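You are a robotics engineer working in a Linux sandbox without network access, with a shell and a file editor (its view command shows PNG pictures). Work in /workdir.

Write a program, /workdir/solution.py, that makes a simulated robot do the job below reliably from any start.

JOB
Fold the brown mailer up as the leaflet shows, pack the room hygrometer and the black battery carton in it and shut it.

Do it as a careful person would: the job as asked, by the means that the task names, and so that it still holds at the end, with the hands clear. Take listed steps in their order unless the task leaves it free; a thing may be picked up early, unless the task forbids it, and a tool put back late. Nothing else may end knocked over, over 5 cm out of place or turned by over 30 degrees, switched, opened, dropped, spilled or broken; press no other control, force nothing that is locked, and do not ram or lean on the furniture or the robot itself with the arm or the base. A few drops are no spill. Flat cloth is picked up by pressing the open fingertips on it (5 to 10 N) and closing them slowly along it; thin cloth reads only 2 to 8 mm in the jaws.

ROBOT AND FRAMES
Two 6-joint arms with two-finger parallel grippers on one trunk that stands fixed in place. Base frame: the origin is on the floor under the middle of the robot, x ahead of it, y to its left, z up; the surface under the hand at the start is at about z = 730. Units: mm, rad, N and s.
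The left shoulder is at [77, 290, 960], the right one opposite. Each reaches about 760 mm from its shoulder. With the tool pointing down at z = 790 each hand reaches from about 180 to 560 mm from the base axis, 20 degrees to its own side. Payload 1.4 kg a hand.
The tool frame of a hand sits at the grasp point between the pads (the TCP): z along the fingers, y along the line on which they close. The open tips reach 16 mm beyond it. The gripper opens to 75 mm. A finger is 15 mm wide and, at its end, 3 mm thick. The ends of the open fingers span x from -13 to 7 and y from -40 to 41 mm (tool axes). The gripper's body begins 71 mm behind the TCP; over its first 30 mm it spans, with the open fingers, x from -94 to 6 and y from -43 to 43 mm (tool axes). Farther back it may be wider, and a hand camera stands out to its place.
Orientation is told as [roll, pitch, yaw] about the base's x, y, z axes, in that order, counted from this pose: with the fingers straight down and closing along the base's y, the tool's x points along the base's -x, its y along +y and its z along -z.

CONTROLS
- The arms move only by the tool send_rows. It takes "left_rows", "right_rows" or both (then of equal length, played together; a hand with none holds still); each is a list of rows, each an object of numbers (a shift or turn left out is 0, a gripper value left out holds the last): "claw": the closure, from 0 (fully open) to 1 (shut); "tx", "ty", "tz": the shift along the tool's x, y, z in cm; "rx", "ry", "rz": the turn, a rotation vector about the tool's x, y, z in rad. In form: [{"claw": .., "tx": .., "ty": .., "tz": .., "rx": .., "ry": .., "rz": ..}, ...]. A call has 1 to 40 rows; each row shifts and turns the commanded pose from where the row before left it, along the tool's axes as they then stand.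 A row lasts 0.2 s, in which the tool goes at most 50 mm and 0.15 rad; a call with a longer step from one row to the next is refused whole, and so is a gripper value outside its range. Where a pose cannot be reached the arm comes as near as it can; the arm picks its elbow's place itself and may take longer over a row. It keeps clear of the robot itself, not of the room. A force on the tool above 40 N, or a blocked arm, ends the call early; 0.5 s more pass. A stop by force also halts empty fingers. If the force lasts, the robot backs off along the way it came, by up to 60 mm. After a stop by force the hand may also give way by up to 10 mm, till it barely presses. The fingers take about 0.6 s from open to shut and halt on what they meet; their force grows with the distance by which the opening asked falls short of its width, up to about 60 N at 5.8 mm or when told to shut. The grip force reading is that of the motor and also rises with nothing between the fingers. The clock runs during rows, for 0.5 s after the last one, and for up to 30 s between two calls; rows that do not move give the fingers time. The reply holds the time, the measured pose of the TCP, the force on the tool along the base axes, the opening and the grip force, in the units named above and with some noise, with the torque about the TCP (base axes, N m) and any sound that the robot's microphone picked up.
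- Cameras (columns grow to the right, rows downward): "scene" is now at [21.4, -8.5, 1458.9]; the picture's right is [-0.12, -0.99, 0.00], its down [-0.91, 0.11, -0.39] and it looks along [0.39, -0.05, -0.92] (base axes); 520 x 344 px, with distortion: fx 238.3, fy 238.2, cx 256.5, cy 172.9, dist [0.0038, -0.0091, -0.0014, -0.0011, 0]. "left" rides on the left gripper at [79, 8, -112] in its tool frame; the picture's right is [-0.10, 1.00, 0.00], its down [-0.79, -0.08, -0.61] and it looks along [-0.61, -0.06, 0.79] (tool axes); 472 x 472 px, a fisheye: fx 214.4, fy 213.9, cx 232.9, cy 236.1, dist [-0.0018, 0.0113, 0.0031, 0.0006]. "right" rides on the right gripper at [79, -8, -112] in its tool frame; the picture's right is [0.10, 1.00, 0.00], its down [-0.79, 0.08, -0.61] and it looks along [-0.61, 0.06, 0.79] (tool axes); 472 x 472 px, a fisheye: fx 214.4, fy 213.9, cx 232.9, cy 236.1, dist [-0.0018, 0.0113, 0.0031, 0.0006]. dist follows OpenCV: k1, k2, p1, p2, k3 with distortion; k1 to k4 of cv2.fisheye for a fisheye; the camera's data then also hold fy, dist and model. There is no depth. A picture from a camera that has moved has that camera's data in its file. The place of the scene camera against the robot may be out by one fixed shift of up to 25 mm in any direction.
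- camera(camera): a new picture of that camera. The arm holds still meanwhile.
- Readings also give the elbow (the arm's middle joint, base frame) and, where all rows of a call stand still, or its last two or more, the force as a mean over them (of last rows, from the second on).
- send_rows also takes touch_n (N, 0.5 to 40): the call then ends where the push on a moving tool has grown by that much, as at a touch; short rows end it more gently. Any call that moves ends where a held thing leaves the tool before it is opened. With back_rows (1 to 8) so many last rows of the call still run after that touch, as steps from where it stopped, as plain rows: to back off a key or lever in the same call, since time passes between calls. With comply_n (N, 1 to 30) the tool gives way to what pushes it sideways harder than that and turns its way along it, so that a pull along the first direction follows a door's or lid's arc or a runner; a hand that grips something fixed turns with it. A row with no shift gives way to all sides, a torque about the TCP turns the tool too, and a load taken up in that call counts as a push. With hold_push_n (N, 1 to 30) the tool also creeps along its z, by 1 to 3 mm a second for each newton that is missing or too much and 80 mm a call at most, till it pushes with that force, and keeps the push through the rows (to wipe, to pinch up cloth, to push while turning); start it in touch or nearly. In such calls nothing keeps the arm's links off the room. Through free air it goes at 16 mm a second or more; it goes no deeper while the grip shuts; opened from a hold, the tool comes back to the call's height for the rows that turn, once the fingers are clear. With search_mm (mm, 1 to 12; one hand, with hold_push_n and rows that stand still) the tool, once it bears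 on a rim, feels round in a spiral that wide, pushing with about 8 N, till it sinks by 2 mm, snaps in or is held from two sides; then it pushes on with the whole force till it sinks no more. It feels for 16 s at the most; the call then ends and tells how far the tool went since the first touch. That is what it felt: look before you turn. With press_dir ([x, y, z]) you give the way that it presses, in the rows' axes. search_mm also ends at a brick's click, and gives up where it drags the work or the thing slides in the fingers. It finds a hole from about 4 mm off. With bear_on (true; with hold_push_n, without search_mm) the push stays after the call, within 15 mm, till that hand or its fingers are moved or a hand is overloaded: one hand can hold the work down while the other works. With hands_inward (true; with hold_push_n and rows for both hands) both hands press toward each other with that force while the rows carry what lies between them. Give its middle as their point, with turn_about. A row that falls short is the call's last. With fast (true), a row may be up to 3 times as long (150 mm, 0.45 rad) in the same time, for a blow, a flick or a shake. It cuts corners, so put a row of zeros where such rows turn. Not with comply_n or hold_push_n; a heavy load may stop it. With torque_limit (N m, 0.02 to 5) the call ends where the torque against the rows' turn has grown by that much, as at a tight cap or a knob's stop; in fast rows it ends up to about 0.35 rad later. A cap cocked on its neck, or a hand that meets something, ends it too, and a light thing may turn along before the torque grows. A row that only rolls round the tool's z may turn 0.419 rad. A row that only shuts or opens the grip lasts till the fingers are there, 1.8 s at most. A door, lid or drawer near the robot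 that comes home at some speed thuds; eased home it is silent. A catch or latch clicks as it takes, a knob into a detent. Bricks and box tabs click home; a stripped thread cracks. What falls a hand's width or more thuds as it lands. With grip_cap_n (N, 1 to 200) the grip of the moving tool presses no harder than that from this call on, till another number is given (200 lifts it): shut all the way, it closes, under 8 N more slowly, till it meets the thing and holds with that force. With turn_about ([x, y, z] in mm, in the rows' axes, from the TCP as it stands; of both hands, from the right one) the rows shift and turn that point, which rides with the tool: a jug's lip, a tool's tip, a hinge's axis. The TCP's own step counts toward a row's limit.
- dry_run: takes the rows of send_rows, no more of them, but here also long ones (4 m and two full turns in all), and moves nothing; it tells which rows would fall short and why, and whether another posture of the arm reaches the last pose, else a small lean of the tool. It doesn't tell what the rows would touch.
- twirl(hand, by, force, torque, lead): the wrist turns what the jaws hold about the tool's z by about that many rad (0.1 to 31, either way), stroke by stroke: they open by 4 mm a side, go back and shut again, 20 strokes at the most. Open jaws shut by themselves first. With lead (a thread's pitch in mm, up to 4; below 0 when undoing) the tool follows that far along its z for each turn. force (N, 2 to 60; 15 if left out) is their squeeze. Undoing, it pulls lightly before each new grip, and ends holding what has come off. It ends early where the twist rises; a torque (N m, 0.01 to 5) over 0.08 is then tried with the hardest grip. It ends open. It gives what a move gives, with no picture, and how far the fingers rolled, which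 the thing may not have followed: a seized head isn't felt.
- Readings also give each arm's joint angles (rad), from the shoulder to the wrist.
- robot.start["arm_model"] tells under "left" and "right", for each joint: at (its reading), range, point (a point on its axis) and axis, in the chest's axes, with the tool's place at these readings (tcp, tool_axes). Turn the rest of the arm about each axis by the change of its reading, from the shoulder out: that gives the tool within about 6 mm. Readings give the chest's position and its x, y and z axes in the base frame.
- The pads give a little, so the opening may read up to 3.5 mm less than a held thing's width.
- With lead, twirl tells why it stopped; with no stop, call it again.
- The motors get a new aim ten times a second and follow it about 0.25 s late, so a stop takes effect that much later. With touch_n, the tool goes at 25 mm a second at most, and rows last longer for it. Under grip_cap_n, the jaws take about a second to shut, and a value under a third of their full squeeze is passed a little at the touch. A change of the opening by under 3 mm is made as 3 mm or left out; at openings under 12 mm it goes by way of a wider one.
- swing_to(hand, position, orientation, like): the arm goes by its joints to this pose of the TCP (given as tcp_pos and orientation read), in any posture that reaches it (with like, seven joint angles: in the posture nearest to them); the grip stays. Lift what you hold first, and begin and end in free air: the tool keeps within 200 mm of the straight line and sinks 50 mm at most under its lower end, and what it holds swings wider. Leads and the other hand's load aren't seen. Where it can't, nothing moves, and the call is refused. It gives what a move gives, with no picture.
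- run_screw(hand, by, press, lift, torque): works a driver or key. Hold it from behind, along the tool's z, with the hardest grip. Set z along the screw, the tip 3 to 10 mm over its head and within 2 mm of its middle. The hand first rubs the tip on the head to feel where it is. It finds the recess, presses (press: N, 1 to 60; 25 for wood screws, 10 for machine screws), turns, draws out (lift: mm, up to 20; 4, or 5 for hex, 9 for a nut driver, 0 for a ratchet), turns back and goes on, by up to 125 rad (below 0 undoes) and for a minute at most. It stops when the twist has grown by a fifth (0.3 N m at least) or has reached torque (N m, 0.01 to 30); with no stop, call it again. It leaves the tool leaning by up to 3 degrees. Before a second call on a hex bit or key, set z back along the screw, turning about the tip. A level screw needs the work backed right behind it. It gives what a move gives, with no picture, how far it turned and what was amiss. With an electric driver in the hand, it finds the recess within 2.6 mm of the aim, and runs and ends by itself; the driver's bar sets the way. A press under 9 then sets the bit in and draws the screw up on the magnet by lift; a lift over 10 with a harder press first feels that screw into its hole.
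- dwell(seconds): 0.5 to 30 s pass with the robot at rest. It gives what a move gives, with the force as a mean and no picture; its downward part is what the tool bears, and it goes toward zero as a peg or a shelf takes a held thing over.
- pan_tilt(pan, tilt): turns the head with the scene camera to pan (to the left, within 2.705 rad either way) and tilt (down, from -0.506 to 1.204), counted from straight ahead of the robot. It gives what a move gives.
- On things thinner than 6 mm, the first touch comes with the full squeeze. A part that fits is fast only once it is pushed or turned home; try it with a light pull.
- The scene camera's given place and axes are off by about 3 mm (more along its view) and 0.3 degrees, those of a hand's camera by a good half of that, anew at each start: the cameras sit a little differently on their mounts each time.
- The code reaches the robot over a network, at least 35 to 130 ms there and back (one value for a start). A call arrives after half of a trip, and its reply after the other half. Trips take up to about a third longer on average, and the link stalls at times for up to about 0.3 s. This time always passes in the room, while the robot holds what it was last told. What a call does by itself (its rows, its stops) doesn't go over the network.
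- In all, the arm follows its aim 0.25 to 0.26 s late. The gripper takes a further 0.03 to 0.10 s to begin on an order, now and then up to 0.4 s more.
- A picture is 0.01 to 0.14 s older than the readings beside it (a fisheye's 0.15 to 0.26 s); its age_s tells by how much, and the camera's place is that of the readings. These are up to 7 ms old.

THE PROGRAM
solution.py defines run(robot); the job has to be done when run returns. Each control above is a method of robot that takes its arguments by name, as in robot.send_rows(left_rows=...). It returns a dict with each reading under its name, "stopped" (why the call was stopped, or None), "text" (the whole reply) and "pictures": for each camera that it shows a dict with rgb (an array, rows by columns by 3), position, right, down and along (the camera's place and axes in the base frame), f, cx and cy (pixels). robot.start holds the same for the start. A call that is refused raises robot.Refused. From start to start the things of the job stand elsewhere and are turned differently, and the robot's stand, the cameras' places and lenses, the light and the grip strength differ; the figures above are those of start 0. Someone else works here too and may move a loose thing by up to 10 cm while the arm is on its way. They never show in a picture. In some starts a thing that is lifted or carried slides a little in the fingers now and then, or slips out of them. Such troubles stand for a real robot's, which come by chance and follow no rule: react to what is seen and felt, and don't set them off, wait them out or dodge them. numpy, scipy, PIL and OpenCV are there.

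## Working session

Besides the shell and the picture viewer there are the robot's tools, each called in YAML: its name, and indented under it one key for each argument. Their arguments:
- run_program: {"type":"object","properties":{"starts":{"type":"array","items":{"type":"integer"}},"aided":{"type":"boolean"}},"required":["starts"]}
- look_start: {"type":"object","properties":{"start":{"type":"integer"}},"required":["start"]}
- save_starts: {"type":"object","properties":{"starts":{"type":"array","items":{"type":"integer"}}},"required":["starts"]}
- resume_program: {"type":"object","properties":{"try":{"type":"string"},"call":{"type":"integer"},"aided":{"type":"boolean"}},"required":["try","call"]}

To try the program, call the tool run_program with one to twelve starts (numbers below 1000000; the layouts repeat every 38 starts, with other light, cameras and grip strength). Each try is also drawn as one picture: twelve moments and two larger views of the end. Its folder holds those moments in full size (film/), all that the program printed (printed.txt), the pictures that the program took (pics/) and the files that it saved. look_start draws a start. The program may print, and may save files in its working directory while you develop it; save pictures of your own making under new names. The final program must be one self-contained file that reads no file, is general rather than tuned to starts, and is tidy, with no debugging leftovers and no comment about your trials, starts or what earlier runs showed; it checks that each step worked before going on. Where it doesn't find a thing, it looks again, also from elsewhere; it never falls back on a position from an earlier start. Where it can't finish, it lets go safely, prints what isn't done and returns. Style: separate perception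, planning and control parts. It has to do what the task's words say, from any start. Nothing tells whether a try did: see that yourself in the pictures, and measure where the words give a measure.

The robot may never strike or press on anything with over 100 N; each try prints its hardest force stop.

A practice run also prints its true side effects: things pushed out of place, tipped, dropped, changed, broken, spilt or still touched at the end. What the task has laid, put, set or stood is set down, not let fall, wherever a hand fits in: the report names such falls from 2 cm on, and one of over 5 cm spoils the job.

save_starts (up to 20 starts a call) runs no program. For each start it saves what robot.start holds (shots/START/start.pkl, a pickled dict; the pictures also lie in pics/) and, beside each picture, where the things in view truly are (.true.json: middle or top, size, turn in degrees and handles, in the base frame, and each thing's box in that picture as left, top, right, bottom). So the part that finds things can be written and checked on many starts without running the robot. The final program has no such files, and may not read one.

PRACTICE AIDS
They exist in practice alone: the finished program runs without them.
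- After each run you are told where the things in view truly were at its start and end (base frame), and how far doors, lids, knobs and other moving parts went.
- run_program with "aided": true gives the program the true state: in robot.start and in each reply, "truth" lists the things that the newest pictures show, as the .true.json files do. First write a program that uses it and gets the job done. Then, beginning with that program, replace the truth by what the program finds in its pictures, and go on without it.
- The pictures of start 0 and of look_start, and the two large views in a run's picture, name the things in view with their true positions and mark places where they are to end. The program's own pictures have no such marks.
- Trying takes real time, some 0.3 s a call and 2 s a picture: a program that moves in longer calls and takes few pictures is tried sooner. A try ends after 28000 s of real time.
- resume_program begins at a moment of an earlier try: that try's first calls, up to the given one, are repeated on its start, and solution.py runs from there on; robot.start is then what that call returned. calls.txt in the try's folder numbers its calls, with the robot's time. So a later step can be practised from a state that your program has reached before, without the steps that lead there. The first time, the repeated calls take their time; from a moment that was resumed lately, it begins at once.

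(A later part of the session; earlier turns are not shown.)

```bash
cd /workdir && cat src/b_fit.py src/c_find.py
```

```text
from a_geometry import *

# ============================================================================================
# Perception: cameras, fitting the folded blank to a picture, the belief
# ============================================================================================


class Camera:
    def __init__(self, picture):
        self.position = vec(*picture["position"])
        u, _, vt = np.linalg.svd(np.c_[picture["right"], picture["down"], picture["along"]])
        self.axes = u @ vt
        self.focal, self.centre = vec(picture["f"], picture["fy"]), vec(picture["cx"], picture["cy"])
        self.dist, self.fisheye = vec(*picture["dist"]), picture["model"] == "fisheye"

    def project(self, points):
        local, k = (points - self.position) @ self.axes, self.dist
        if self.fisheye:
            r = np.hypot(local[..., 0], local[..., 1]) + 1e-9
            t = np.arctan2(r, local[..., 2])
            gain = t * np.polyval([*k[::-1], 1], t * t) / r
            return local[..., :2] * gain[..., None] * self.focal + self.centre
        x, y = (local[..., i] / np.maximum(local[..., 2], 1e-3) for i in (0, 1))
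        r2 = np.minimum(x * x + y * y, 4)
        gain = np.polyval([k[4], k[1], k[0], 1], r2)
        return np.stack([x * gain + 2 * k[2] * x * y + k[3] * (r2 + 2 * x * x),
                         y * gain + 2 * k[3] * x * y + k[2] * (r2 + 2 * y * y)], -1) * self.focal + self.centre


def sample(image, pixels):
    maps = [pixels[..., k].reshape(len(pixels), -1).astype(np.float32) for k in (0, 1)]
    return cv2.remap(image, *maps, cv2.INTER_LINEAR).reshape(pixels.shape[:-1] + image.shape[2:])


def grid(origin, row_step, column_step, rows, columns):
    return origin + np.arange(rows)[:, None, None] * row_step + np.arange(columns)[:, None] * column_step


def mount_offset(picture, tcp, axes):
    """How far a hand camera sits off its stated place (tool axes), told by the open fingertips."""
    camera, grey, cell = Camera(picture), picture["rgb"].astype(np.float32).mean(2), 0.25
    ends, faces = [], []
    for side in (-1, 1):
        patch = sample(grey, camera.project(grid(tcp + axes @ vec(18, 27 * side, 16), -cell * axes[:, 0],
                                                 cell * side * axes[:, 1], 90, 90)))
        dark, light = np.percentile(patch, 4), np.median(patch[:, :12])
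        finger = patch < (dark + light) / 2
        if light < 2 * dark or finger[:8].any() or finger[:, :8].any() or not finger[-1].any():
            return None
        top = finger.any(1).argmax()
        ends.append(18 - cell * top)
        faces.append(side * (27 + cell * finger[top + 8:top + 24].argmax(1).mean()))
    eye = axes.T @ (camera.position - tcp)
    seen = vec(np.mean(ends), np.mean(faces), 16)
    offset = vec(TIP_SEEN_X, 0, 16) - eye - (seen - eye) * TIP_SEEN_GAP / (faces[1] - faces[0])
    return offset if norm(offset) < 9 else None


TIP_SEEN_X, TIP_SEEN_GAP = 6.0, 76.0


class View:
    """A picture made ready for edge search. The camera's pose is corrected about the pivot."""

    def __init__(self, picture, pivot=None, offset=0.0):
        self.camera, self.rgb = Camera(picture), picture["rgb"]
        self.position, self.axes = self.camera.position + offset, self.camera.axes
        self.pivot = self.position if pivot is None else pivot
        rgb = self.rgb.astype(np.float32)
        grey, soft = rgb[..., :2].mean(2), cv2.GaussianBlur(rgb, (0, 0), 1)
        self.shade = np.log(grey + 2)
        warmth, level = np.log((soft[..., 0] + 4) / (soft[..., 2] + 4)), np.percentile(grey[grey > 15], 75)
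        brown = np.percentile(warmth[grey > 0.7 * level], 75)
        usable = (soft[..., 0] > 0.27 * level) & (warmth > brown - np.where(soft[..., 0] > 0.5 * level, 0.22, 0.1))
        self.usable = cv2.erode(usable.astype(np.uint8), np.ones((3, 3), np.uint8)).astype(np.float32)

    def placed(self, x):
        """The camera in the box frame. x: the box's x, y and yaw, the camera's shift and turn."""
        box, error = turn(x[2] * UP), turn(x[6:9])
        self.camera.axes = box.T @ error @ self.axes
        self.camera.position = box.T @ (self.pivot + error @ (self.position - self.pivot) + x[3:6]
                                        - vec(x[0], x[1], TABLE_Z))
        return self.camera


CUT, CREASE, DOUBLE_CREASE = range(3)


def strokes_of_blank(length=22):
    """Short pieces of the outline and the creases: panel, kind, middle, half chord, outward normal."""
    strokes = []

    def add(panel, kind, a, b, trim):
        a, b = vec(*a, 0), vec(*b, 0)
        way, size = (b - a) / norm(b - a), norm(b - a) - 2 * trim
        count = max(1, round(size / length)) if size > 11 else 0
        for k in range(count):
            strokes.append((INDEX[panel], kind, a + way * (trim + size * (k + 0.5) / count),
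                            way * size / count / 2, np.cross(way, UP)))

    hinges = [(vec(*PANELS[name][1][-1], 0), vec(*PANELS[name][1][0], 0)) for name in FOLDS]
    for name in FOLDS:
        outline = PANELS[name][1]
        if name[1:] == "t":
            add(name, DOUBLE_CREASE, *(vec(*outline[k]) * vec(1.02, 1) for k in (-1, 0)), 4)
        elif name[1:] != "i":
            add(name, CREASE, outline[-1], outline[0], 4)
        for a, b in zip(outline, outline[1:]):
            middle = (vec(*a, 0) + vec(*b, 0)) / 2
            if not any(norm(middle - p) + norm(middle - q) < norm(p - q) + 1e-6 for p, q in hinges):
                add(name, CUT, a, b, 1.5)
    return [np.array(column) for column in zip(*strokes)]


STROKE_PANEL, STROKE_KIND, STROKE_MIDDLE, STROKE_HALF, STROKE_OUT = strokes_of_blank()
MASK_ORIGIN = vec(260, 170)
PANEL_MASKS = np.array([cv2.fillPoly(np.zeros((520, 520), np.uint8),
                                     [np.int32(np.round((outline + MASK_ORIGIN) * 16))], 1, shift=4)
                        for _, outline in PANELS.values()], bool)
PIXEL_STEP, UNSEEN, GOOD_FIT = 0.5, 0.25, 0.33


def panel_hits(turns, shifts, eye, points):
    """For each panel and point: how far past the point the ray from the eye meets it, or nan."""
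    eyes, distance = np.einsum("kji,kj->ki", turns, eye - shifts), norm(points - eye, axis=1)
    rays = np.einsum("kji,nj->kni", turns, (points - eye) / distance[:, None])
    run = -eyes[:, 2:] / np.where(np.abs(rays[..., 2]) < 1e-6, 1e-6, rays[..., 2])
    cell = np.clip(np.round(eyes[:, None, :2] + run[..., None] * rays[..., :2] + MASK_ORIGIN), 0, 519).astype(int)
    met = PANEL_MASKS[np.arange(len(turns))[:, None], cell[..., 1], cell[..., 0]] & (run > 0)
    return np.where(met, run - distance, np.nan)


def dot(a, b):
    return (a * b).sum(-1)


def unit(a):
    return a / (norm(a, axis=-1, keepdims=True) + 1e-9)


class Evidence:
    """The strokes that a camera should see and, for each offset across a stroke in the picture,
    how much the picture looks like that stroke there (0 to 1, UNSEEN where it is covered)."""

    def __init__(self, view, x, folds, reach):
        camera = view.placed(x)
        turns, shifts = panel_frames(folds)

        def folded(flat):
            return np.einsum("nij,nj->ni", turns[STROKE_PANEL], flat)

        half, normal = folded(STROKE_HALF), turns[STROKE_PANEL, :, 2]
        ray = unit(folded(STROKE_MIDDLE) + shifts[STROKE_PANEL] - camera.position)
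        across = unit(np.cross(ray, half))
        across *= np.sign(dot(across, folded(STROKE_OUT)) + 1e-9)[:, None]
        facing, cut = -dot(ray, normal), STROKE_KIND == CUT
        bent = np.array([folds.get(name, 0.0) for name in NAMES])[STROKE_PANEL] > 25
        flat = STROKE_MIDDLE + np.sign(np.where(cut, dot(across, normal), facing))[:, None] * UP * CARD / 2
        middle = folded(flat) + shifts[STROKE_PANEL]

        probes = np.r_[middle - 0.8 * half, middle + 0.8 * half, middle + 4 * across]
        hits = panel_hits(turns, shifts, camera.position, probes).reshape(len(turns), 3, -1)
        hits[STROKE_PANEL, :, np.arange(len(middle))] = np.nan
        hidden = (hits[:, :2] < -np.where(cut, 2.5, 5)).any((0, 1))
        on_table = cut & np.isnan(hits[:, 2]).all(0)

        pixels = camera.project(middle[:, None] + half[:, None] * np.linspace(-0.9, 0.9, 7)[:, None])
        chord = pixels[:, -1] - pixels[:, 0]
        normals = unit(chord[:, ::-1] * vec(-1, 1))
        scale = dot(camera.project(middle + across) - pixels[:, 3], normals)
        normals *= np.sign(scale)[:, None]
        inside = ((pixels > 2) & (pixels < vec(*view.shade.shape[::-1]) - 3)).all((1, 2))
        plain = cut | (np.abs(facing) > 0.25) & ~(bent & ((facing < 0) | (STROKE_KIND == DOUBLE_CREASE)))
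        k = np.flatnonzero(~hidden & inside & plain & (norm(chord, axis=1) > 3))

        pad = 16
        offsets = np.arange(-reach / PIXEL_STEP - pad, reach / PIXEL_STEP + pad + 0.1) * PIXEL_STEP
        likeness, clear = np.zeros((0, len(offsets))), np.zeros((0, len(offsets)), bool)
        if len(k):
            at = pixels[k, None] + normals[k, None, None] * offsets[:, None, None]
            width = np.abs(scale * facing)[k] * np.where(STROKE_KIND[k] == DOUBLE_CREASE, 8, 3.5)
            likeness = self.rate(sample(view.shade, at).mean(2), width, on_table[k], (~cut & ~bent)[k])
            clear = ~maximum_filter1d(sample(view.usable, at).min(2) < 0.5, 9, axis=1)
        keep = clear[:, pad:-pad].mean(1) > 0.3
        self.likeness = np.where(clear, likeness, UNSEEN)[keep, pad:-pad]
        k = k[keep]
        self.strokes, self.flat, self.normals = k, flat[k], normals[k]
        self.weights = np.sqrt(np.minimum(norm(chord[k], axis=1) / 14, 1))

    @staticmethod
    def rate(profiles, width, on_table, flat_crease):
        """Card on the table is a step to lighter, a flat crease a dark band, the rest any edge."""
        def neighbours(blur, apart):
            smooth, n = gaussian_filter1d(profiles, blur / PIXEL_STEP, axis=1), int(apart / PIXEL_STEP)
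            return np.roll(smooth, n, 1), smooth, np.roll(smooth, -n, 1)

        before, _, after = neighbours(0.6, 1.5)
        step = after - before
        before, here, after = neighbours(0.6, 2)
        line = np.minimum(before, after) - here
        band = np.zeros_like(profiles)
        for size, apart in enumerate((2, 3, 5, 8)):
            before, here, after = neighbours(0.35 * apart, apart)
            rows = np.digitize(width, (2.4, 3.9, 6.3)) == size
            band[rows] = ((before + after) / 2 - here - 0.3 * np.abs(before - after))[rows]
        return np.select([on_table[:, None], flat_crease[:, None]],
                         [np.tanh(np.maximum(step, -0.3 * step) / 0.16), np.tanh(np.maximum(band, 0) / 0.05)],
                         0.8 * np.tanh(np.maximum(np.abs(step), 1.5 * line) / 0.12))

    def pixels(self, view, x, folds):
        turns, shifts = panel_frames(folds)
        panel = STROKE_PANEL[self.strokes]
        return view.placed(x).project(np.einsum("nij,nj->ni", turns[panel], self.flat) + shifts[panel])

    def at(self, offsets, likeness=None):
        likeness = self.likeness if likeness is None else likeness
        last = likeness.shape[1] - 1
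        columns = np.clip(np.round(offsets / PIXEL_STEP + last / 2), 0, last).astype(int)
        return likeness[np.arange(len(likeness)), columns]


def folds_of(x):
    return dict(zip(FOLDS, x[9:]))


class Fit:
    """The most likely box pose (3), camera error (6) and fold angles for a picture and a prior."""

    def __init__(self, view, mean, covariance):
        root, rng = np.linalg.cholesky(covariance), np.random.default_rng(0)
        z = np.zeros(len(mean))
        self.x, self.covariance, self.quality, self.cost = mean, covariance, 0.0, 0.0
        self.panels, self.found, self.weights = np.zeros(0, int), np.zeros(0), np.zeros(0)
        evidence = Evidence(view, mean, folds_of(mean), 8)
        if len(evidence.strokes) < 6:
            return
        doubt = np.percentile(norm(self.slopes(view, evidence, mean, root), axis=1), 90)
        for reach in [r for r in (32, 16) if 3.5 * doubt > r * 0.6] + [8, 4]:
            x = mean + root @ z
            evidence = Evidence(view, x, folds_of(x), reach)
            if len(evidence.strokes) < 6:
                return
            slopes = self.slopes(view, evidence, x, root)
            step, information = self.refine(evidence, slopes, z, self.search(evidence, slopes, z, reach, rng))
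            z = z + step
        found = evidence.at(slopes @ step)
        seen = found != UNSEEN
        self.panels, self.found, self.weights = STROKE_PANEL[evidence.strokes[seen]], found[seen], evidence.weights[seen]
        self.x, self.covariance = mean + root @ z, root @ np.linalg.inv(information) @ root.T
        self.quality, self.cost = self.support(*NAMES), z @ z / 2

    def support(self, *names):
        """How well the picture shows these panels' edges where the fit has them."""
        rows = np.isin(self.panels, [INDEX[name] for name in names])
        return float(self.found[rows] @ self.weights[rows] / (self.weights[rows].sum() + 1))

    def score(self):
        return 3 * (self.found - 0.4) @ self.weights - self.cost

    @staticmethod
    def slopes(view, evidence, x, root):
        """Pixels across each stroke for a standard deviation of each of the prior's components."""
        here = evidence.pixels(view, x, folds_of(x))
        moved = [evidence.pixels(view, x + 0.02 * e, folds_of(x + 0.02 * e)) for e in root.T]
        return dot(np.array(moved) - here, evidence.normals).T / 0.02

    @staticmethod
    def search(evidence, slopes, z, reach, rng):
        """Cross-entropy search on ever less blurred evidence."""
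        size, step = len(z), np.zeros(len(z))
        spread = np.linalg.inv(np.eye(size) + slopes.T @ slopes * 48 / len(slopes) / reach**2)
        for _ in range(16):
            blur = max(0.35 * np.sqrt(np.median(dot(slopes @ spread, slopes))), 0.3) / PIXEL_STEP
            likeness = gaussian_filter1d(maximum_filter1d(evidence.likeness, 2 * int(blur) + 1, axis=1), 0.7 * blur, axis=1)
            likeness[:, [0, -1]] = UNSEEN / 2
            tries = step + rng.standard_normal((1200, size)) @ np.linalg.cholesky(spread + 1e-9 * np.eye(size)).T
            scores = 3 * evidence.at(tries @ slopes.T, likeness) @ evidence.weights - dot(z + tries, z + tries) / 2
            best = tries[np.argsort(-scores)[:100]]
            spread = 0.3 * spread + 0.7 * (best - step).T @ (best - step) / len(best)
            step = best.mean(0)
        return step

    @staticmethod
    def refine(evidence, slopes, z, step):
        """Weighted least squares toward the nearest peak of each stroke's evidence."""
        likeness = np.where(evidence.likeness == UNSEEN, 0, evidence.likeness)
        offsets = (np.arange(likeness.shape[1]) - likeness.shape[1] // 2) * PIXEL_STEP
        for width in (1.5, 1.2, 1, 1):
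            pull = likeness**3 * np.exp(-0.5 * ((offsets - (slopes @ step)[:, None]) / width) ** 2) + 1e-9
            weights = evidence.weights * np.minimum(4 * pull.max(1), 1)
            information = np.eye(len(z)) + slopes.T @ (slopes * weights[:, None])
            step = np.linalg.solve(information, slopes.T @ (weights * (pull @ offsets) / pull.sum(1)) - z)
        return step, information


class Belief:
    """A Kalman filter over the box's pose, its folds and the errors of the arms and the scene camera.
    An arm's error is six joint offsets, a shift in base axes and a shift in tool axes."""

    BOX, FOLD = np.arange(3), np.arange(3, 3 + len(FOLDS))
    ERROR = {"left": FOLD[-1] + 1 + np.arange(12), "right": FOLD[-1] + 13 + np.arange(12),
             "scene": FOLD[-1] + 25 + np.arange(6)}

    def __init__(self):
        arm = [*rad([1.2, 1.5, 1.5, 3.5, 2.5, 2.5]), 14, 14, 14, 1.5, 1.5, 1.5]
        self.covariance = np.diag(np.square([1, 1, 0.01, *[0.2] * len(FOLDS), *arm, *arm, 12, 12, 12, *rad([0.3] * 3)]))
        self.mean = np.zeros(len(self.covariance))
        self.residue = {hand: np.zeros(6) for hand in SIDE}
        self.mount = dict.fromkeys(SIDE)
        for hand, side in SIDE.items():
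            tip_error = np.zeros((3, len(self.mean)))
            q = solve_joints(hand, vec(340, 200 * side, 880), TOOL_DOWN)
            tip_error[:, self.ERROR[hand]] = self.error_basis(hand, q)[:3]
            shared = self.covariance @ tip_error.T
            self.covariance -= shared @ np.linalg.solve(tip_error @ shared + 40 * np.eye(3), shared.T)

    @staticmethod
    def error_basis(hand, q):
        p, axes, points, joints = chain(hand, q)
        return np.block([[np.cross(joints, p - points).T, np.eye(3), axes], [joints.T, np.zeros((3, 6))]])

    def arm_error(self, hand, q):
        return self.error_basis(hand, q) @ self.mean[self.ERROR[hand]] + self.residue[hand]

    def true_pose(self, hand, q):
        (p, axes), error = chain(hand, q)[:2], self.arm_error(hand, q)
        return p + error[:3], turn(error[3:]) @ axes

    def joints_for(self, hand, p, axes, near):
        q = near
        for _ in range(3):
            error = self.arm_error(hand, q)
            q = solve_joints(hand, p - error[:3], turn(-error[3:]) @ axes)
            if q is None:
                break
        return q

    @property
    def origin(self):
        return vec(self.mean[0], self.mean[1], TABLE_Z)

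    @property
    def axes(self):
        return turn(self.mean[2] * UP)

    @property
    def place(self):
        return vec(self.mean[0], self.mean[1], wrapped(deg(self.mean[2]) + 90) - 90)

    @property
    def folds(self):
        return dict(zip(FOLDS, self.mean[self.FOLD]))

    def forget(self, index, value, doubt):
        self.covariance[index, :] = self.covariance[:, index] = 0
        self.mean[index], self.covariance[index, index] = value, np.square(doubt)

    def expect(self, doubt, **folds):
        for name, angle in folds.items():
            self.forget(self.FOLD[FOLDS.index(name)], angle, doubt)

    def move_to(self, place, shift, spin):
        """The box has been moved to this place, give or take so many mm and degrees."""
        self.mean[self.BOX] = place[0], place[1], rad(place[2])
        self.disturb(shift, spin)

    def disturb(self, shift, spin):
        """The box may have moved by about so many mm and degrees."""
        self.covariance[self.BOX, self.BOX] += np.square([shift, shift, rad(spin)])

    def prior(self, name, q, noise):
        """The fit's parameters as a linear map of the state, and their covariance."""
        rows = np.zeros((9 + len(FOLDS), len(self.mean)))
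        rows[np.arange(3), self.BOX] = rows[9 + np.arange(len(FOLDS)), self.FOLD] = 1
        rows[3:9, self.ERROR[name]] = np.eye(6) if name == "scene" else self.error_basis(name, q)
        own = np.square([0.2, 0.2, 0.001, *[1.2 * noise] * 3, *[rad(0.5) * noise] * 3, *[0.3] * len(FOLDS)])
        return rows, rows @ self.covariance @ rows.T + np.diag(own)

    def update(self, name, view, q, noise, guesses, places):
        """Takes in the best fit to a view over these guesses, and returns it if it is good enough."""
        rows, covariance = self.prior(name, q, noise)
        fits = []
        for place in places:
            for guess in guesses:
                mean = self.mean.copy()
                mean[self.BOX] = place[0], place[1], rad(place[2])
                mean[[self.FOLD[FOLDS.index(fold)] for fold in guess]] = list(guess.values())
                fits.append((Fit(view, rows @ mean, covariance), mean))
        fit, mean = max(fits, key=lambda pair: pair[0].score())
        if fit.quality < GOOD_FIT:
            return None
        gain = self.covariance @ rows.T @ np.linalg.inv(covariance)
        self.mean = mean + gain @ (fit.x - rows @ mean)
        self.covariance = self.covariance + gain @ (fit.covariance - covariance) @ gain.T
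        if name in SIDE:
            self.residue[name] = (fit.x - rows @ self.mean)[3:9]
        return fit
from b_fit import *

# ============================================================================================
# Perception: finding the blank, the items and the free table in a view from above
# ============================================================================================


WHOLE_TABLE = (100, -640, 2), 4, (190, 330)


class TopView:
    """A picture laid onto a level plane above the table, rows along x and columns along y. Its layers
    are the warmth, the greenness and the lightness of each cell, counted from the table's."""

    def __init__(self, camera, rgb, corner, cell, shape):
        self.corner, self.cell, self.eye = vec(*corner), cell, camera.position
        pixels = camera.project(grid(self.corner, cell * X, cell * Y, *shape))
        logs = np.log(sample(cv2.GaussianBlur(rgb.astype(np.float32), (0, 0), 0.6), pixels) + 4)
        red, green, blue = logs.transpose(2, 0, 1)
        layers = np.dstack([red - blue, green - (red + blue) / 2, logs.mean(2)])
        lit = layers[layers[..., 2] >= np.percentile(layers[..., 2], 50)]
        self.layers = layers - np.median(lit[lit[:, 0] >= np.percentile(lit[:, 0], 40)], axis=0)

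    def place(self, row, column):
        return self.corner[:2] + self.cell * vec(row, column)

    def cells(self, points):
        return (points - self.corner[:2]) / self.cell

    def bare(self):
        """Cells that have the colour of wood or card."""
        warmth, green, light = cv2.GaussianBlur(self.layers, (0, 0), 0.7).transpose(2, 0, 1)
        return (np.abs(warmth - 0.08) < 0.28) & (np.abs(green) < 0.12) & (light > -0.9)


def paint(image, outline, colour, cell):
    """Fills an outline, given in mm from the image's middle."""
    corners = np.round((np.array(outline)[:, ::-1] / cell + len(image) // 2) * 16).astype(np.int32)
    return cv2.fillPoly(image, [corners], colour, cv2.LINE_AA, 4)


def flat_turn(angle):
    return about(UP, angle)[:2, :2]


def blank_guesses(top, count=4):
    """Likely poses (x, y, yaw) of the flat blank: it is darker than the table, its creases more so."""
    bare = cv2.erode(top.bare().astype(np.float32), np.ones((3, 3)))
    light = top.layers[..., 2]
    local = cv2.GaussianBlur(light * bare, (0, 0), 10 / top.cell) / (cv2.GaussianBlur(bare, (0, 0), 10 / top.cell) + 1e-3)
    detail, size, found = np.tanh((light - local) / 0.04) * bare, 2 * int(350 / top.cell) + 1, []
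    for yaw in range(-180, 180, 3):
        drawing = np.zeros((size, size), np.uint8)
        for _, outline in PANELS.values():
            paint(drawing, np.array(outline) @ flat_turn(yaw).T, 200, top.cell)
        for name in FOLDS:
            outline = PANELS[name][1]
            paint(drawing, np.array([outline[0], outline[-1]]) @ flat_turn(yaw).T, 255, top.cell)
        shade = -drawing.astype(np.float32)
        kernel = cv2.GaussianBlur(shade, (0, 0), 2.5 / top.cell) - cv2.GaussianBlur(shade, (0, 0), 10 / top.cell)
        match = cv2.filter2D(detail, -1, kernel, borderType=cv2.BORDER_CONSTANT)
        found.append((match.max(), *top.place(*np.unravel_index(match.argmax(), match.shape)), yaw))
    guesses = []
    for _, x, y, yaw in sorted(found, reverse=True):
        if all(np.hypot(x - a, y - b) > 30 or abs(wrapped(yaw - c)) > 10 for a, b, c in guesses):
            guesses.append((x, y, yaw))
    return guesses[:count]


class Item:
    """A thing to pack: its size, its colour and the printed patch on its face, as top view layers."""

    WEIGHTS = np.float32([1, 2.5, 0.35])

    def __init__(self, name, size, colour, patch, patch_colour):
        self.name, self.size, self.colour, self.patch, self.patch_colour = name, size, colour, patch, patch_colour

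    def drawing(self, yaw, skew, cell, printed):
        """The item from above; skew is how far its foot seems to lie from its top."""
        def corners(half, low, high):
            return np.array([(-half, low), (half, low), (half, high), (-half, high)]) @ flat_turn(yaw).T

        def cover(outline):
            return paint(np.zeros((size, size), np.uint8), outline, 255, cell)[..., None] / np.float32(255)

        size, (width, length, _) = 2 * int(62 / cell) + 1, self.size
        face = corners(width / 2 - cell / 2, cell / 2 - length / 2, length / 2 - cell / 2)
        whole = cv2.convexHull(np.float32([*face, *(face + skew)]))[:, 0]
        image = cover(whole) * np.float32(self.colour)
        if printed:
            image += cover(corners(*self.patch)) * (np.float32(self.patch_colour) - np.float32(self.colour))
        return cv2.GaussianBlur(image * self.WEIGHTS, (0, 0), 2 / cell)

    def find(self, top, yaws, printed=True, allowed=None):
        """The best match in a top view at the height of the item's face: score (0 to 1), x, y, yaw."""
        middle = top.place(*(vec(*top.layers.shape[:2]) / 2))
        skew = (top.eye[:2] - middle) * self.size[2] / top.eye[2]
        image = np.clip(top.layers, (-0.5, -0.2, -1), (0.7, 0.2, 0.4)).astype(np.float32) * self.WEIGHTS
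        size = len(self.drawing(0, skew, top.cell, printed))
        window = cv2.getStructuringElement(cv2.MORPH_ELLIPSE, (size, size)).astype(np.float32)
        window /= window.sum()
        variance = (cv2.filter2D(image**2, -1, window) - cv2.filter2D(image, -1, window) ** 2).sum(2)
        best = (-1.0, *middle, 0.0)
        for yaw in yaws:
            drawing = self.drawing(yaw, skew, top.cell, printed)
            drawing -= (drawing * window[..., None]).sum((0, 1))
            kernel = drawing * window[..., None] / np.sqrt((drawing**2 * window[..., None]).sum())
            match = sum(cv2.filter2D(image[..., k], -1, kernel[..., k]) for k in range(3)) / np.sqrt(variance + 0.004)
            match = match if allowed is None else np.where(allowed, match, -1)
            best = max(best, (float(match.max()), *top.place(*np.unravel_index(match.argmax(), match.shape)), yaw))
        return best


HYGROMETER = Item("room hygrometer", (54, 78, 20), (-0.42, -0.07, 0.2), (21, -12, 33), (-0.42, 0.06, -0.1))
CARTON = Item("black battery carton", (52, 60, 17), (-0.45, -0.08, -0.8), (25, 13, 29), (0.6, 0.04, -0.25))


class Table:
    """The table's front edge, and how far each spot lies from anything that stands on the table."""

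    def __init__(self, top, outline):
        self.top = top
        bare = cv2.morphologyEx(top.bare().astype(np.uint8), cv2.MORPH_CLOSE, np.ones((2, 2)))
        labels = cv2.connectedComponents(cv2.morphologyEx(bare, cv2.MORPH_OPEN, np.ones((3, 3))))[1]
        free = labels == 1 + np.bincount(labels.ravel(), minlength=2)[1:].argmax()
        middle = free[:, free.shape[1] // 3:-free.shape[1] // 3]
        first = int((middle.mean(1) > 0.5).argmax())
        self.edge = min(top.place(first, 0)[0], outline[:, 0].min() + 15)
        free[:first + 4] = True
        inside, outside = (cv2.distanceTransform(np.uint8(mask), cv2.DIST_L2, 5) for mask in (free, ~free))
        self.distance = top.cell * (inside - outside)

    def room(self, points):
        cells = np.clip(np.round(self.top.cells(points)).astype(int), 0, np.array(self.distance.shape) - 1)
        return self.distance[cells[..., 0], cells[..., 1]]
```

```bash
cd /workdir && cat src/d_plan.py
```

```text
from c_find import *

# ============================================================================================
# Planning: hand poses in the box frame, and where on the table the box should lie
# ============================================================================================

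OPEN = 75.0
UPRIGHT = 88.5
TIP = vec(1, 0, 16)
NO_FORCE = np.zeros(3)
TRUNK_X, TRUNK_Z = 144.0, (781.0, 859.0)
HAND_BALLS = np.array([(21, 10, 22, 9), (-97, 14, -23, 11), (-102, -47, -80, 12), (-101, 37, -85, 8),
                       (-55, -57, -89, 8), (-4, -57, -74, 11), (13, 50, -52, 7), (109, 37, -104, 2),
                       (107, 3, -132, 15), (-58, -50, -170, 12), (-60, 63, -163, 18), (-120, 28, -192, 18),
                       (-44, 0, -166, 30), (-44, 0, -201, 36)], float)


class Key:
    """A keyframe: the tool's point `tip` at p with these axes, pushing with `force`, the jaws at `gap`.
    What is left out stays. The way there is straight, or by the joints with swing."""

    def __init__(self, p=None, axes=None, force=None, gap=None, tip=None, rows=None, pace=20, swing=False):
        self.p, self.axes, self.force, self.gap, self.tip = p, axes, force, gap, tip
        self.rows, self.pace, self.swing = rows, pace, swing


def hover(p, axes, tip=TIP):
    """A pose in free air with the jaws open."""
    return Key(p, axes, NO_FORCE, OPEN, tip, swing=True)


def at(hand, u, v, z):
    """A point on this hand's side of the box."""
    return vec(-SIDE[hand] * u, v, z)


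def sided(hand, yaw, out=0.0, lean_v=0.0):
    """Like tool, mirrored for the left hand; out leans the hand away from the middle of the box."""
    return tool(-SIDE[hand] * yaw, SIDE[hand] * out, lean_v)


def finger(axes, gap, toward, x=5):
    """The end of the finger that lies toward a direction, as a point of the tool."""
    return vec(x, np.sign(axes[:, 1] @ toward) * gap / 2, 16)


def turned(p, axes, pivot, rotation, force=None):
    return Key(pivot + rotation @ (p - pivot), rotation @ axes, force)


def push_on(name, folds, angle, u, v):
    """The point behind a panel at this fold angle where a fingertip pushes it, and the push's way."""
    folds = {**folds, name: angle}
    return on_panel(name, folds, u, v, -4.5), panel_frames(folds)[0][INDEX[name]][:, 2]


def front_point(u, height, angle, off=0.0):
    return on_panel("F", {"F": angle}, u, -HALF_WIDTH - height, off)


def pinch_axes(hand, lean):
    """The jaws across the front wall's free edge, leaning toward the lid."""
    return about(-X, lean) @ sided(hand, 90, 15)


def front_grip(hand, v=-HALF_WIDTH, z=28):
    return Key(at(hand, 72, v, z), sided(hand, 90, 28), tip=TIP)


def front_ear_key(hand, folds, angle, force=0.0, height=22):
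    p, way = push_on(hand[0] + "fe", folds, angle, *at(hand, EAR_U + 45, -HALF_WIDTH - height, 0)[:2])
    return Key(p, sided(hand, np.interp(angle, (0, 180), (-55, 90)), 22), force * way, tip=TIP)


def back_ear_key(hand, folds, angle, force=0.0):
    p, way = push_on(hand[0] + "be", folds, angle, *at(hand, EAR_U + 40, HALF_WIDTH + 25, 0)[:2])
    return Key(p, sided(hand, 0, np.interp(angle, (90, 170), (48, 25))), force * way, tip=TIP)


def back_ear_grip(hand, folds, lean):
    p = on_panel(hand[0] + "be", folds, *at(hand, EAR_U + 42, HALF_WIDTH + 24, 0)[:2])
    return Key(p, sided(hand, 0, -3, lean), tip=vec(-2, 0, 6))


def wall_grip(hand, v=-8.0, z=14.0):
    return Key(at(hand, 104.5, v, z), sided(hand, 0, 0, 21), tip=TIP)


def rolled_folds(hand, angle):
    """The three creases of a side wall when its inner wall has turned by this angle."""
    outer, top = np.interp(angle, (0, 50, 104), (0, 36, 90)), np.interp(angle, (0, 50, 104, 195, 270), (0, 7, 7, 95, 90))
    return {hand[0] + "o": outer, hand[0] + "t": top, hand[0] + "i": angle - outer - top}


def roll_key(hand, angle):
    """The inner finger rolls the side wall over the ears; in the end the outer finger backs it."""
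    folds, name = rolled_folds(hand, angle), hand[0] + "i"
    p, way = on_panel(name, folds, *at(hand, 226, -8, 0)[:2], -1.4), panel_frames(folds)[0][INDEX[name]][:, 2]
    gap, out = np.interp(angle, (50, 110), (0, 64)), 45
    if angle >= 170:
        span = at(hand, 110, -8, 18) - p
        gap, out = min(OPEN, norm(span)), deg(np.arctan2(-span[2], abs(span[0]))) * np.interp(angle, (235, 265), (1, 0))
    force = np.interp(angle, (0, 100, 125, 180, 240), (1, 2, 4, 5, 0))
    return Key(p, sided(hand, 0, out, 21), force * way, gap, vec(0, -SIDE[hand] * gap / 2, 16), rows=3)


def set_down_key(hand, out, z):
    return Key(at(hand, 42, -7, z), sided(hand, 90, out, 6), tip=TIP)


def lid_grip(hand, folds):
    return Key(on_panel("L", folds, *at(hand, 72, 241, 0)[:2]), sided(hand, 90, 45), tip=TIP)


def wing_key(hand, folds, angle, force=0.0):
    p, way = push_on(hand[0] + "w", folds, angle, *at(hand, WING_U + 42, 214, 0)[:2])
    axes = sided(hand, np.interp(angle, (0, 60, 170), (70, 60, 0)), np.interp(angle, (0, 90, 170), (45, 40, 15)),
                 np.interp(angle, (60, 160), (0, 48)))
    return Key(p, axes, force * way, tip=TIP)


def tuck_point(lid, tuck, u, out, off=-CARD / 2):
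    """A point on the tuck flap, so far out from its crease; the lid's angle counts from upright."""
    return on_panel("T", {"B": 90, "L": lid, "T": tuck}, u, HALF_WIDTH + WALL + LID + out, off)


def crease_key(hand, lid, tuck, gap=0.0):
    """The tuck flap in the jaws, turned about its crease."""
    p = tuck_point(lid, tuck, -60 * SIDE[hand], 30, 0)
    return Key(p, about(X, lid + tuck) @ sided(hand, 90, 48), gap=gap, tip=vec(5, 0, 16))


def wedge_key(hand, lid, tuck, lean, slack=0.0, force=0.0):
    """One fingertip on the tuck flap; the other is `slack` behind the lid."""
    upright, p = sided(hand, 90, np.interp(lid, (20, 70), (45, 25))), tuck_point(lid, tuck, 0, 40)
    across, behind = about(X, lean) @ Y, about(X, lid) @ Y
    gap = min(OPEN, (tuck_point(lid, 0, 0, 0) - p) @ behind / (across @ behind) + slack)
    return Key(p, about(X, lean) @ upright, -force * UP, gap, finger(upright, gap, -Y), rows=2)


def outline_points(names, step=15):
    """Points along the outlines of these panels as they lie flat."""
    outlines = [np.array(PANELS[name][1], float) for name in names]
    return np.concatenate([np.linspace(a, b, int(norm(b - a) / step) + 2)
                           for outline in outlines for a, b in zip(outline, np.roll(outline, 1, 0))])


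def placed(points, place):
    return points @ flat_turn(place[2]).T + place[:2]


BLANK = outline_points(NAMES)
SIDE_WALLS = outline_points(["base", "lo", "li", "ro", "ri"])
BOX_AND_WINGS = np.r_[outline_points(["base"]), [(-152, HALF_WIDTH), (152, HALF_WIDTH)]]


def hand_balls(hand, tcp, axes):
    return tcp + HAND_BALLS[:, :3] @ (axes * vec(1, SIDE[hand], 1)).T, HAND_BALLS[:, 3]


def ease(belief, place, hand, key):
    """How far a pose is from the arm's limits and from the trunk, in mm, with the box at this place."""
    box = about(UP, place[2])
    axes = box @ key.axes
    tcp = vec(*place[:2], TABLE_Z) + box @ key.p - axes @ key.tip
    q = solve_joints(hand, tcp, axes)
    q = None if q is None else belief.joints_for(hand, tcp, axes, q)
    if q is None:
        return -100.0
    centres, radii = hand_balls(hand, *chain(hand, q)[:2])
    ahead, past = centres[:, 0] - TRUNK_X, np.maximum(centres[:, 2] - TRUNK_Z[1], TRUNK_Z[0] - centres[:, 2])
    trunk = np.hypot(np.maximum(ahead, 0), np.maximum(past, 0)) + np.minimum(np.maximum(ahead, past), 0) - radii
    return min(200 * joint_margin(q), trunk.min())


class Needs:
    """What a step asks of the box's place: poses within easy reach, room around the footprint,
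    and the table under the points that are pressed on."""

    def __init__(self, poses, footprint, pressed, room=20.0, skew=45):
        self.poses, self.footprint, self.pressed, self.room = poses, footprint, np.array(pressed, float), room
        self.yaws = range(-90 - skew, -89 + skew, 5)

    def table_cost(self, table, place):
        room = table.room(placed(self.footprint, place)).min()
        overhang = table.edge + 12 - placed(self.pressed, place)[:, 0].min()
        return 12 * max(0, 1 - room / self.room) + 1.5 * max(0, 4 - room) + 2 * max(0, overhang)

    def reach_cost(self, belief, place):
        least = min(ease(belief, place, hand, key) for hand, key in self.poses)
        return 0.6 * max(0, 30 - least) + 3 * max(0, 10 - least)

    def cost(self, table, belief, place):
        return self.table_cost(table, place) + self.reach_cost(belief, place)

    def best_place(self, table, belief):
        """The cost and the place (x, y, yaw) of the best choice; near and square places are preferred."""
        here, choices = belief.place, []
        for place in (vec(x, y, yaw) for x in range(280, 450, 10) for y in range(-140, 141, 20) for yaw in self.yaws):
            effort = 0.02 * norm(place[:2] - here[:2]) + 0.04 * abs(wrapped(place[2] - here[2])) + 0.1 * abs(place[2] + 90)
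            choices.append((effort + self.table_cost(table, place), place))
        best = np.inf, here
        for cost, place in sorted(choices, key=lambda choice: choice[0]):
            if cost >= best[0]:
                break
            best = min(best, (cost + self.reach_cost(belief, place), place), key=lambda choice: choice[0])
        return best


def stroke_toward(table, here, goal):
    """How far one drag takes the blank: it turns by 40 degrees at most, along the clearest way."""
    spin = wrapped(goal[2] - here[2])
    share = min(1, 40 / max(abs(spin), 1))
    end = here + share * vec(*(goal - here)[:2], spin)

    def cost(shift):
        rooms = [table.room(placed(BLANK, here + t * (end + shift - here))).min() for t in (0.25, 0.5, 0.75, 1)]
        return 0.05 * norm(shift) + sum(max(0, 15 - room) for room in rooms)

    shifts = [vec(x, y, 0) for x in range(-60, 61, 20) for y in range(-80, 81, 20)]
    return end if share == 1 else end + min(shifts, key=cost)


BASE_CORNERS = [(u, v) for u in (-HALF_LENGTH, HALF_LENGTH) for v in (-HALF_WIDTH, HALF_WIDTH)]
EARS_IN = dict(lfe=90, rfe=90, lbe=90, rbe=90)


def pinch_needs(hand):
    start, end = pinch_axes(hand, -4), pinch_axes(hand, 40)
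    poses = [Key(at(hand, 70, -144, 10), start, tip=finger(start, OPEN, -Y)),
             Key(front_point(70 * -SIDE[hand], 51, 133), end, tip=TIP)]
    return Needs([(hand, key) for key in poses], BLANK, [at(hand, 70, -144, 0)[:2]])


def ear_needs(hand):
    poses = [(OTHER[hand], front_grip(OTHER[hand], -76, 60)), (hand, front_ear_key(hand, {"F": 90}, -20)),
             (hand, back_ear_key(hand, {}, 25)), (hand, back_ear_key(hand, {}, 168))]
    grip = front_grip(OTHER[hand])
    overfolded = turned(grip.p, grip.axes, -HALF_WIDTH * Y, about(-X, 44))
    return Needs(poses + [(OTHER[hand], Key(overfolded.p, overfolded.axes, tip=TIP))], BLANK, BASE_CORNERS)


def raise_needs():
    poses = []
    for hand in SIDE:
        grip = back_ear_grip(hand, EARS_IN, 4)
        raised = turned(grip.p, grip.axes, HALF_WIDTH * Y, about(X, 42))
        poses += [(hand, grip), (hand, Key(raised.p, raised.axes, tip=grip.tip))]
    return Needs(poses, BLANK, BASE_CORNERS)


def roll_needs():
    poses = [(hand, key) for hand in SIDE for key in (wall_grip(hand), *(roll_key(hand, a) for a in (20, 120, 200)))]
    return Needs(poses, np.r_[SIDE_WALLS, [(-90, 220), (90, 220)]], BASE_CORNERS, skew=10)


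def shut_needs():
    folds = {"B": 90}
    poses = [(hand, key) for hand in SIDE for key in (
        wall_grip(hand), set_down_key(hand, 10, 100), lid_grip(hand, folds), wing_key(hand, folds, 170))]
    poses += [("right", crease_key("right", 2, 76)), ("right", wedge_key("right", 75, 120, 49))]
    return Needs(poses, BOX_AND_WINGS, BASE_CORNERS, room=80.0, skew=10)


def grasp_choice(belief, hand, item, spot):
    """The tool's axes, its outward lean and the width to be gripped for an item at spot (u, v, yaw)."""
    choices = []
    for quarter in range(4):
        width = item.size[quarter % 2]
        for out in (10, 0, 20, 30) if width < OPEN - 12 else ():
            axes = about(UP, spot[2] + 90 * quarter + 90 * SIDE[hand]) @ sided(hand, 90, out)
            keys = [Key(vec(*spot[:2], z), axes, tip=TIP) for z in (0, 70)]
            least = min(ease(belief, belief.place, hand, key) for key in keys)
            centres, radii = hand_balls(hand, keys[0].p - axes @ TIP, axes)
            room = (norm(centres[:, None, :2] - BOX_AND_WINGS[-2:], axis=2) - radii[:, None]).min()
            choices.append((min(least, 40) + min(room, 25) - 0.4 * abs(out - 10) - 0.8 * width, axes, out, width))
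    return max(choices, key=lambda choice: choice[0])[1:]
```

```bash
cd /workdir && cat src/e_control.py
```

```text
from d_plan import *

# ============================================================================================
# Control: keyframes in the box frame, played on soft joints
# ============================================================================================

JOINT_STIFFNESS = vec(78, 75, 75, 15, 13, 10)
JOINT_PLAY = vec(0.004, 0.020, 0.015, 0.012, 0.011, 0.009)
PARKED = {hand: vec(270, 480 * side, 970) for hand, side in SIDE.items()}


class Trouble(Exception):
    """A step did not go as planned."""


class Arm:
    """What one arm has been told. Its command leads the wanted joint angles by the bend that the
    wanted force causes and by the friction's dead band."""

    def __init__(self, hand, reply):
        self.hand, self.gap, self.tip = hand, OPEN, TIP
        self.restart(*read_pose(reply, hand))

    def restart(self, p, axes):
        self.command = p, axes
        self.q = self.wanted = self.loaded = solve_joints(self.hand, p, axes)
        self.drift, self.bias, self.force = np.zeros(6), np.zeros(6), NO_FORCE

    def lead(self, q, force, tip):
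        p, axes, points, joints = chain(self.hand, q)
        loaded = q + self.bias + np.cross(joints, p + axes @ tip - points) @ force / 1000 / JOINT_STIFFNESS
        self.drift = np.clip(self.drift + (loaded - self.loaded) / 0.002, -1, 1)
        self.wanted, self.loaded, self.force, self.tip = q, loaded, force, tip
        return chain(self.hand, loaded + self.drift * JOINT_PLAY)[:2]

    def rows_needed(self, p, axes):
        return max(norm(p - self.command[0]) / 49, norm(rotvec_of(self.command[1].T @ axes)) / 0.147)

    def rows_to(self, p, axes, gap, count):
        start, start_axes = self.command
        spin, rows = rotvec_of(start_axes.T @ axes) / count, []
        for k in range(count):
            shift = (start_axes @ turn(spin * k)).T @ (p - start) / count / 10
            rows.append(dict(zip(("tx", "ty", "tz", "rx", "ry", "rz", "claw"), map(float, [*shift, *spin, np.clip(1 - gap / OPEN, 0, 1)]))))
        self.command, self.gap = (p, axes), gap
        return rows


class Rig:
    """The robot, with what is believed about it and about the box."""

    def __init__(self, robot):
        self.robot, self.reply, self.belief = robot, robot.start, Belief()
        self.arms = {hand: Arm(hand, robot.start) for hand in SIDE}
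        self.clicks, self.strength, self.overview = 0, 0.0, None

    def in_box(self, hand, q, tip):
        p, axes = self.belief.true_pose(hand, q)
        return self.belief.axes.T @ (p + axes @ tip - self.belief.origin), self.belief.axes.T @ axes

    def where(self, hand, tip=None):
        arm = self.arms[hand]
        return self.in_box(hand, arm.q, arm.tip if tip is None else tip)

    def aim(self, hand, tip=None):
        arm = self.arms[hand]
        return self.in_box(hand, arm.wanted, arm.tip if tip is None else tip)

    def gap(self, hand):
        return self.reply[hand + "_finger_gap"]

    def squeeze(self, hand):
        return self.reply[hand + "_finger_force"]

    def force(self, hand):
        """The force that the hand has been told to push with."""
        return self.belief.axes.T @ self.arms[hand].force

    def torque(self, hand):
        return self.belief.axes.T @ self.reply[hand + "_wrist_torque"]

    def joints(self, hand, p, axes, tip=TIP):
        axes = self.belief.axes @ axes
        return self.belief.joints_for(hand, self.belief.origin + self.belief.axes @ p - axes @ tip, axes,
                                      self.arms[hand].wanted)

    def reaches(self, hand, key, margin=0.04):
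        tip = self.arms[hand].tip if key.tip is None else key.tip
        return bool(joint_margin(self.joints(hand, key.p, key.axes, tip)) > margin)

    def plan(self, hand, keys):
        """One state of the arm for each row: joints, force, tip and gap."""
        arm, states = self.arms[hand], []
        q, force, tip, gap = arm.wanted, arm.force, arm.tip, arm.gap

        def reach(p, axes):
            joints = self.joints(hand, p, axes, tip)
            if joint_margin(joints) < 0:
                raise Trouble(f"the {hand} hand cannot reach {np.round(p)}")
            return joints

        for key in keys:
            tip = tip if key.tip is None else vec(*key.tip)
            p, axes = self.in_box(hand, q, tip)
            shift = np.zeros(3) if key.p is None else vec(*key.p) - p
            spin = np.zeros(3) if key.axes is None else rotvec_of(axes.T @ key.axes)
            push = np.zeros(3) if key.force is None else self.belief.axes @ vec(*key.force) - force
            widen = 0 if key.gap is None else key.gap - gap
            stride = reach(p + shift, axes @ turn(spin)) - q
            count = key.rows or int(np.ceil(max(0.1, norm(shift) / (35 if key.swing else key.pace), norm(spin) / 0.12,
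                                                norm(push) / 5, np.abs(stride).max() / 0.12)))
            for t in np.arange(1, count + 1) / count:
                joints = q + stride * t if key.swing else reach(p + shift * t, axes @ turn(spin * t))
                states.append((joints, force + push * t, tip, gap + widen * t))
            q, force, gap = q + stride, force + push, gap + widen
        return states

    def play(self, keys, rest=1, carrying=False, **options):
        """Plays keyframes for one or both hands, then rests for some rows. Card that slides in the
        jaws ends a call early; unless something is being carried, the rest is then played on."""
        plans = {hand: self.plan(hand, keys[hand]) for hand in keys}
        for hand in keys:
            if any(key.swing for key in keys[hand]):
                self.arms[hand].bias, self.belief.residue[hand] = np.zeros(6), np.zeros(6)
        k, length = 0, max(map(len, plans.values())) + rest
        while k < length:
            rows, played = {hand: [] for hand in plans}, []
            while k < length and len(played) < 32:
                states = {hand: plan[min(k, len(plan) - 1)] for hand, plan in plans.items()}
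                goals = {hand: self.arms[hand].lead(*states[hand][:3]) for hand in plans}
                count = int(np.ceil(max(0.1, *(self.arms[hand].rows_needed(*goals[hand]) for hand in plans))))
                for hand in plans:
                    rows[hand] += self.arms[hand].rows_to(*goals[hand], states[hand][3], count)
                k += 1
                played += [k] * count
            stop = self.send(rows, options)
            if not stop:
                continue
            for hand, arm in self.arms.items():
                if hand in keys or self.reply["stopped"]:
                    arm.command = read_pose(self.reply, hand)
            if carrying or "left the tool" not in stop:
                for hand in keys:
                    self.arms[hand].restart(*read_pose(self.reply, hand))
                raise Trouble(stop)
            k, options = min(played[int(re.search(r"\d+", stop).group()) - 1], length - 1), {}
            plans = {hand: plans.get(hand) or self.plan(hand, [Key()]) for hand in SIDE}

    def send(self, rows, options):
        """Returns why the rows were cut short, if they were."""
        self.read(self.robot.send_rows(**{hand + "_rows": rows[hand] for hand in rows}, **options))
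        return self.reply["stopped"] or ("a pose was out of reach" if "out of reach" in self.reply["text"] else None)

    def read(self, reply):
        self.reply = reply
        self.clicks += len(re.findall(r"heard:.*click", reply["text"]))
        self.strength = max(self.strength, *map(self.squeeze, SIDE))
        for hand, arm in self.arms.items():
            q = solve_joints(hand, *read_pose(reply, hand))
            arm.q = arm.wanted if q is None else q

    def move(self, hand, *keys, **options):
        self.play({hand: keys}, **options)

    def trim(self, hand, *keys, **options):
        """Moves on from rest in free air, making up for what the arm now lags."""
        arm = self.arms[hand]
        arm.bias = arm.bias + 0.8 * np.clip(arm.wanted - arm.q, -0.02, 0.02)
        self.move(hand, *(keys or [Key()]), **options)

    def follow(self, hand, key, **options):
        """Like trim, under load: it also makes up for what the load bends the arm."""
        arm = self.arms[hand]
        arm.bias = np.clip(arm.bias + 0.8 * (arm.wanted - arm.q), -0.16, 0.16)
        self.move(hand, key, **options)

    def park(self, *hands):
        """Swings hands out to the sides, where they hide nothing and are in nobody's way."""
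        box, keys = self.belief.axes, {}
        for hand in hands:
            p, axes = self.aim(hand, TIP)
            aside = Key(at(hand, 250, min(p[1], -10), max(p[2], 110)), axes, tip=TIP)
            keys[hand] = [hover(box.T @ (PARKED[hand] - self.belief.origin), box.T @ TOOL_DOWN)]
            if self.belief.folds["B"] > 30 and abs(p[0]) < 250 and self.reaches(hand, aside):
                keys[hand].insert(0, aside)
        self.play(keys)

    def picture(self, name):
        return self.robot.camera(camera=name)["pictures"][name]

    def view(self, name, picture):
        if name not in SIDE:
            return View(picture)
        tcp, axes = read_pose(self.reply, name)
        mount = self.belief.mount
        if mount[name] is None and self.gap(name) > OPEN - 0.6:
            mount[name] = mount_offset(picture, tcp, axes)
        return View(picture, tcp, 0.0 if mount[name] is None else axes @ mount[name])

    def look(self, name, guesses=({},), picture=None, places=None):
        """Updates the belief from a picture, trying each guess at the folds and at the box's place."""
        view = self.view(name, picture or self.picture(name))
        q = self.arms[name].q if name in SIDE else None
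        noise = 0.3 if q is None else 1 + norm(self.arms[name].force) / 10
        return self.belief.update(name, view, q, noise, guesses, places or [self.belief.place])

    def see(self, hand, guesses=({},)):
        """Looks with a hand's camera; where the box is not as believed, searches ever farther."""
        picture = self.picture(hand)
        if self.look(hand, guesses, picture):
            return
        self.belief.disturb(12, 4)
        if not self.look(hand, guesses, picture):
            self.search(guesses)
            self.look(hand, guesses, picture)

    def search(self, guesses=({},)):
        """Finds the box again with the scene camera."""
        picture, here = self.picture("scene"), self.belief.place
        self.belief.disturb(20, 7)
        around = [here + vec(x, y, yaw) for x in range(-100, 101, 50) for y in range(-100, 101, 50) for yaw in (-15, 0, 15)]
        if not (self.look("scene", guesses, picture) or self.look("scene", guesses[:1], picture, around)):
            raise Trouble("the mailer was not found")

    def approach(self, hand, key, *before, guesses=({},)):
        """Swings to a pose in free air and looks from there; follows the box if it has been moved."""
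        for _ in range(3):
            self.move(hand, *before, key)
            self.see(hand, guesses)
            if norm(self.where(hand)[0] - key.p) < 20:
                return
            before = ()

    def top_view(self, name, picture, corner, cell, shape):
        if name in SIDE:
            view, error = self.view(name, picture), self.belief.arm_error(name, self.arms[name].q)
        else:
            view, error = View(picture), self.belief.mean[self.belief.ERROR[name]]
        return TopView(view.placed(vec(0, 0, 0, *error)), view.rgb, corner, cell, shape)

    def table(self):
        top = self.top_view("scene", self.overview, *WHOLE_TABLE)
        return Table(top, placed(BLANK, self.belief.place))
```

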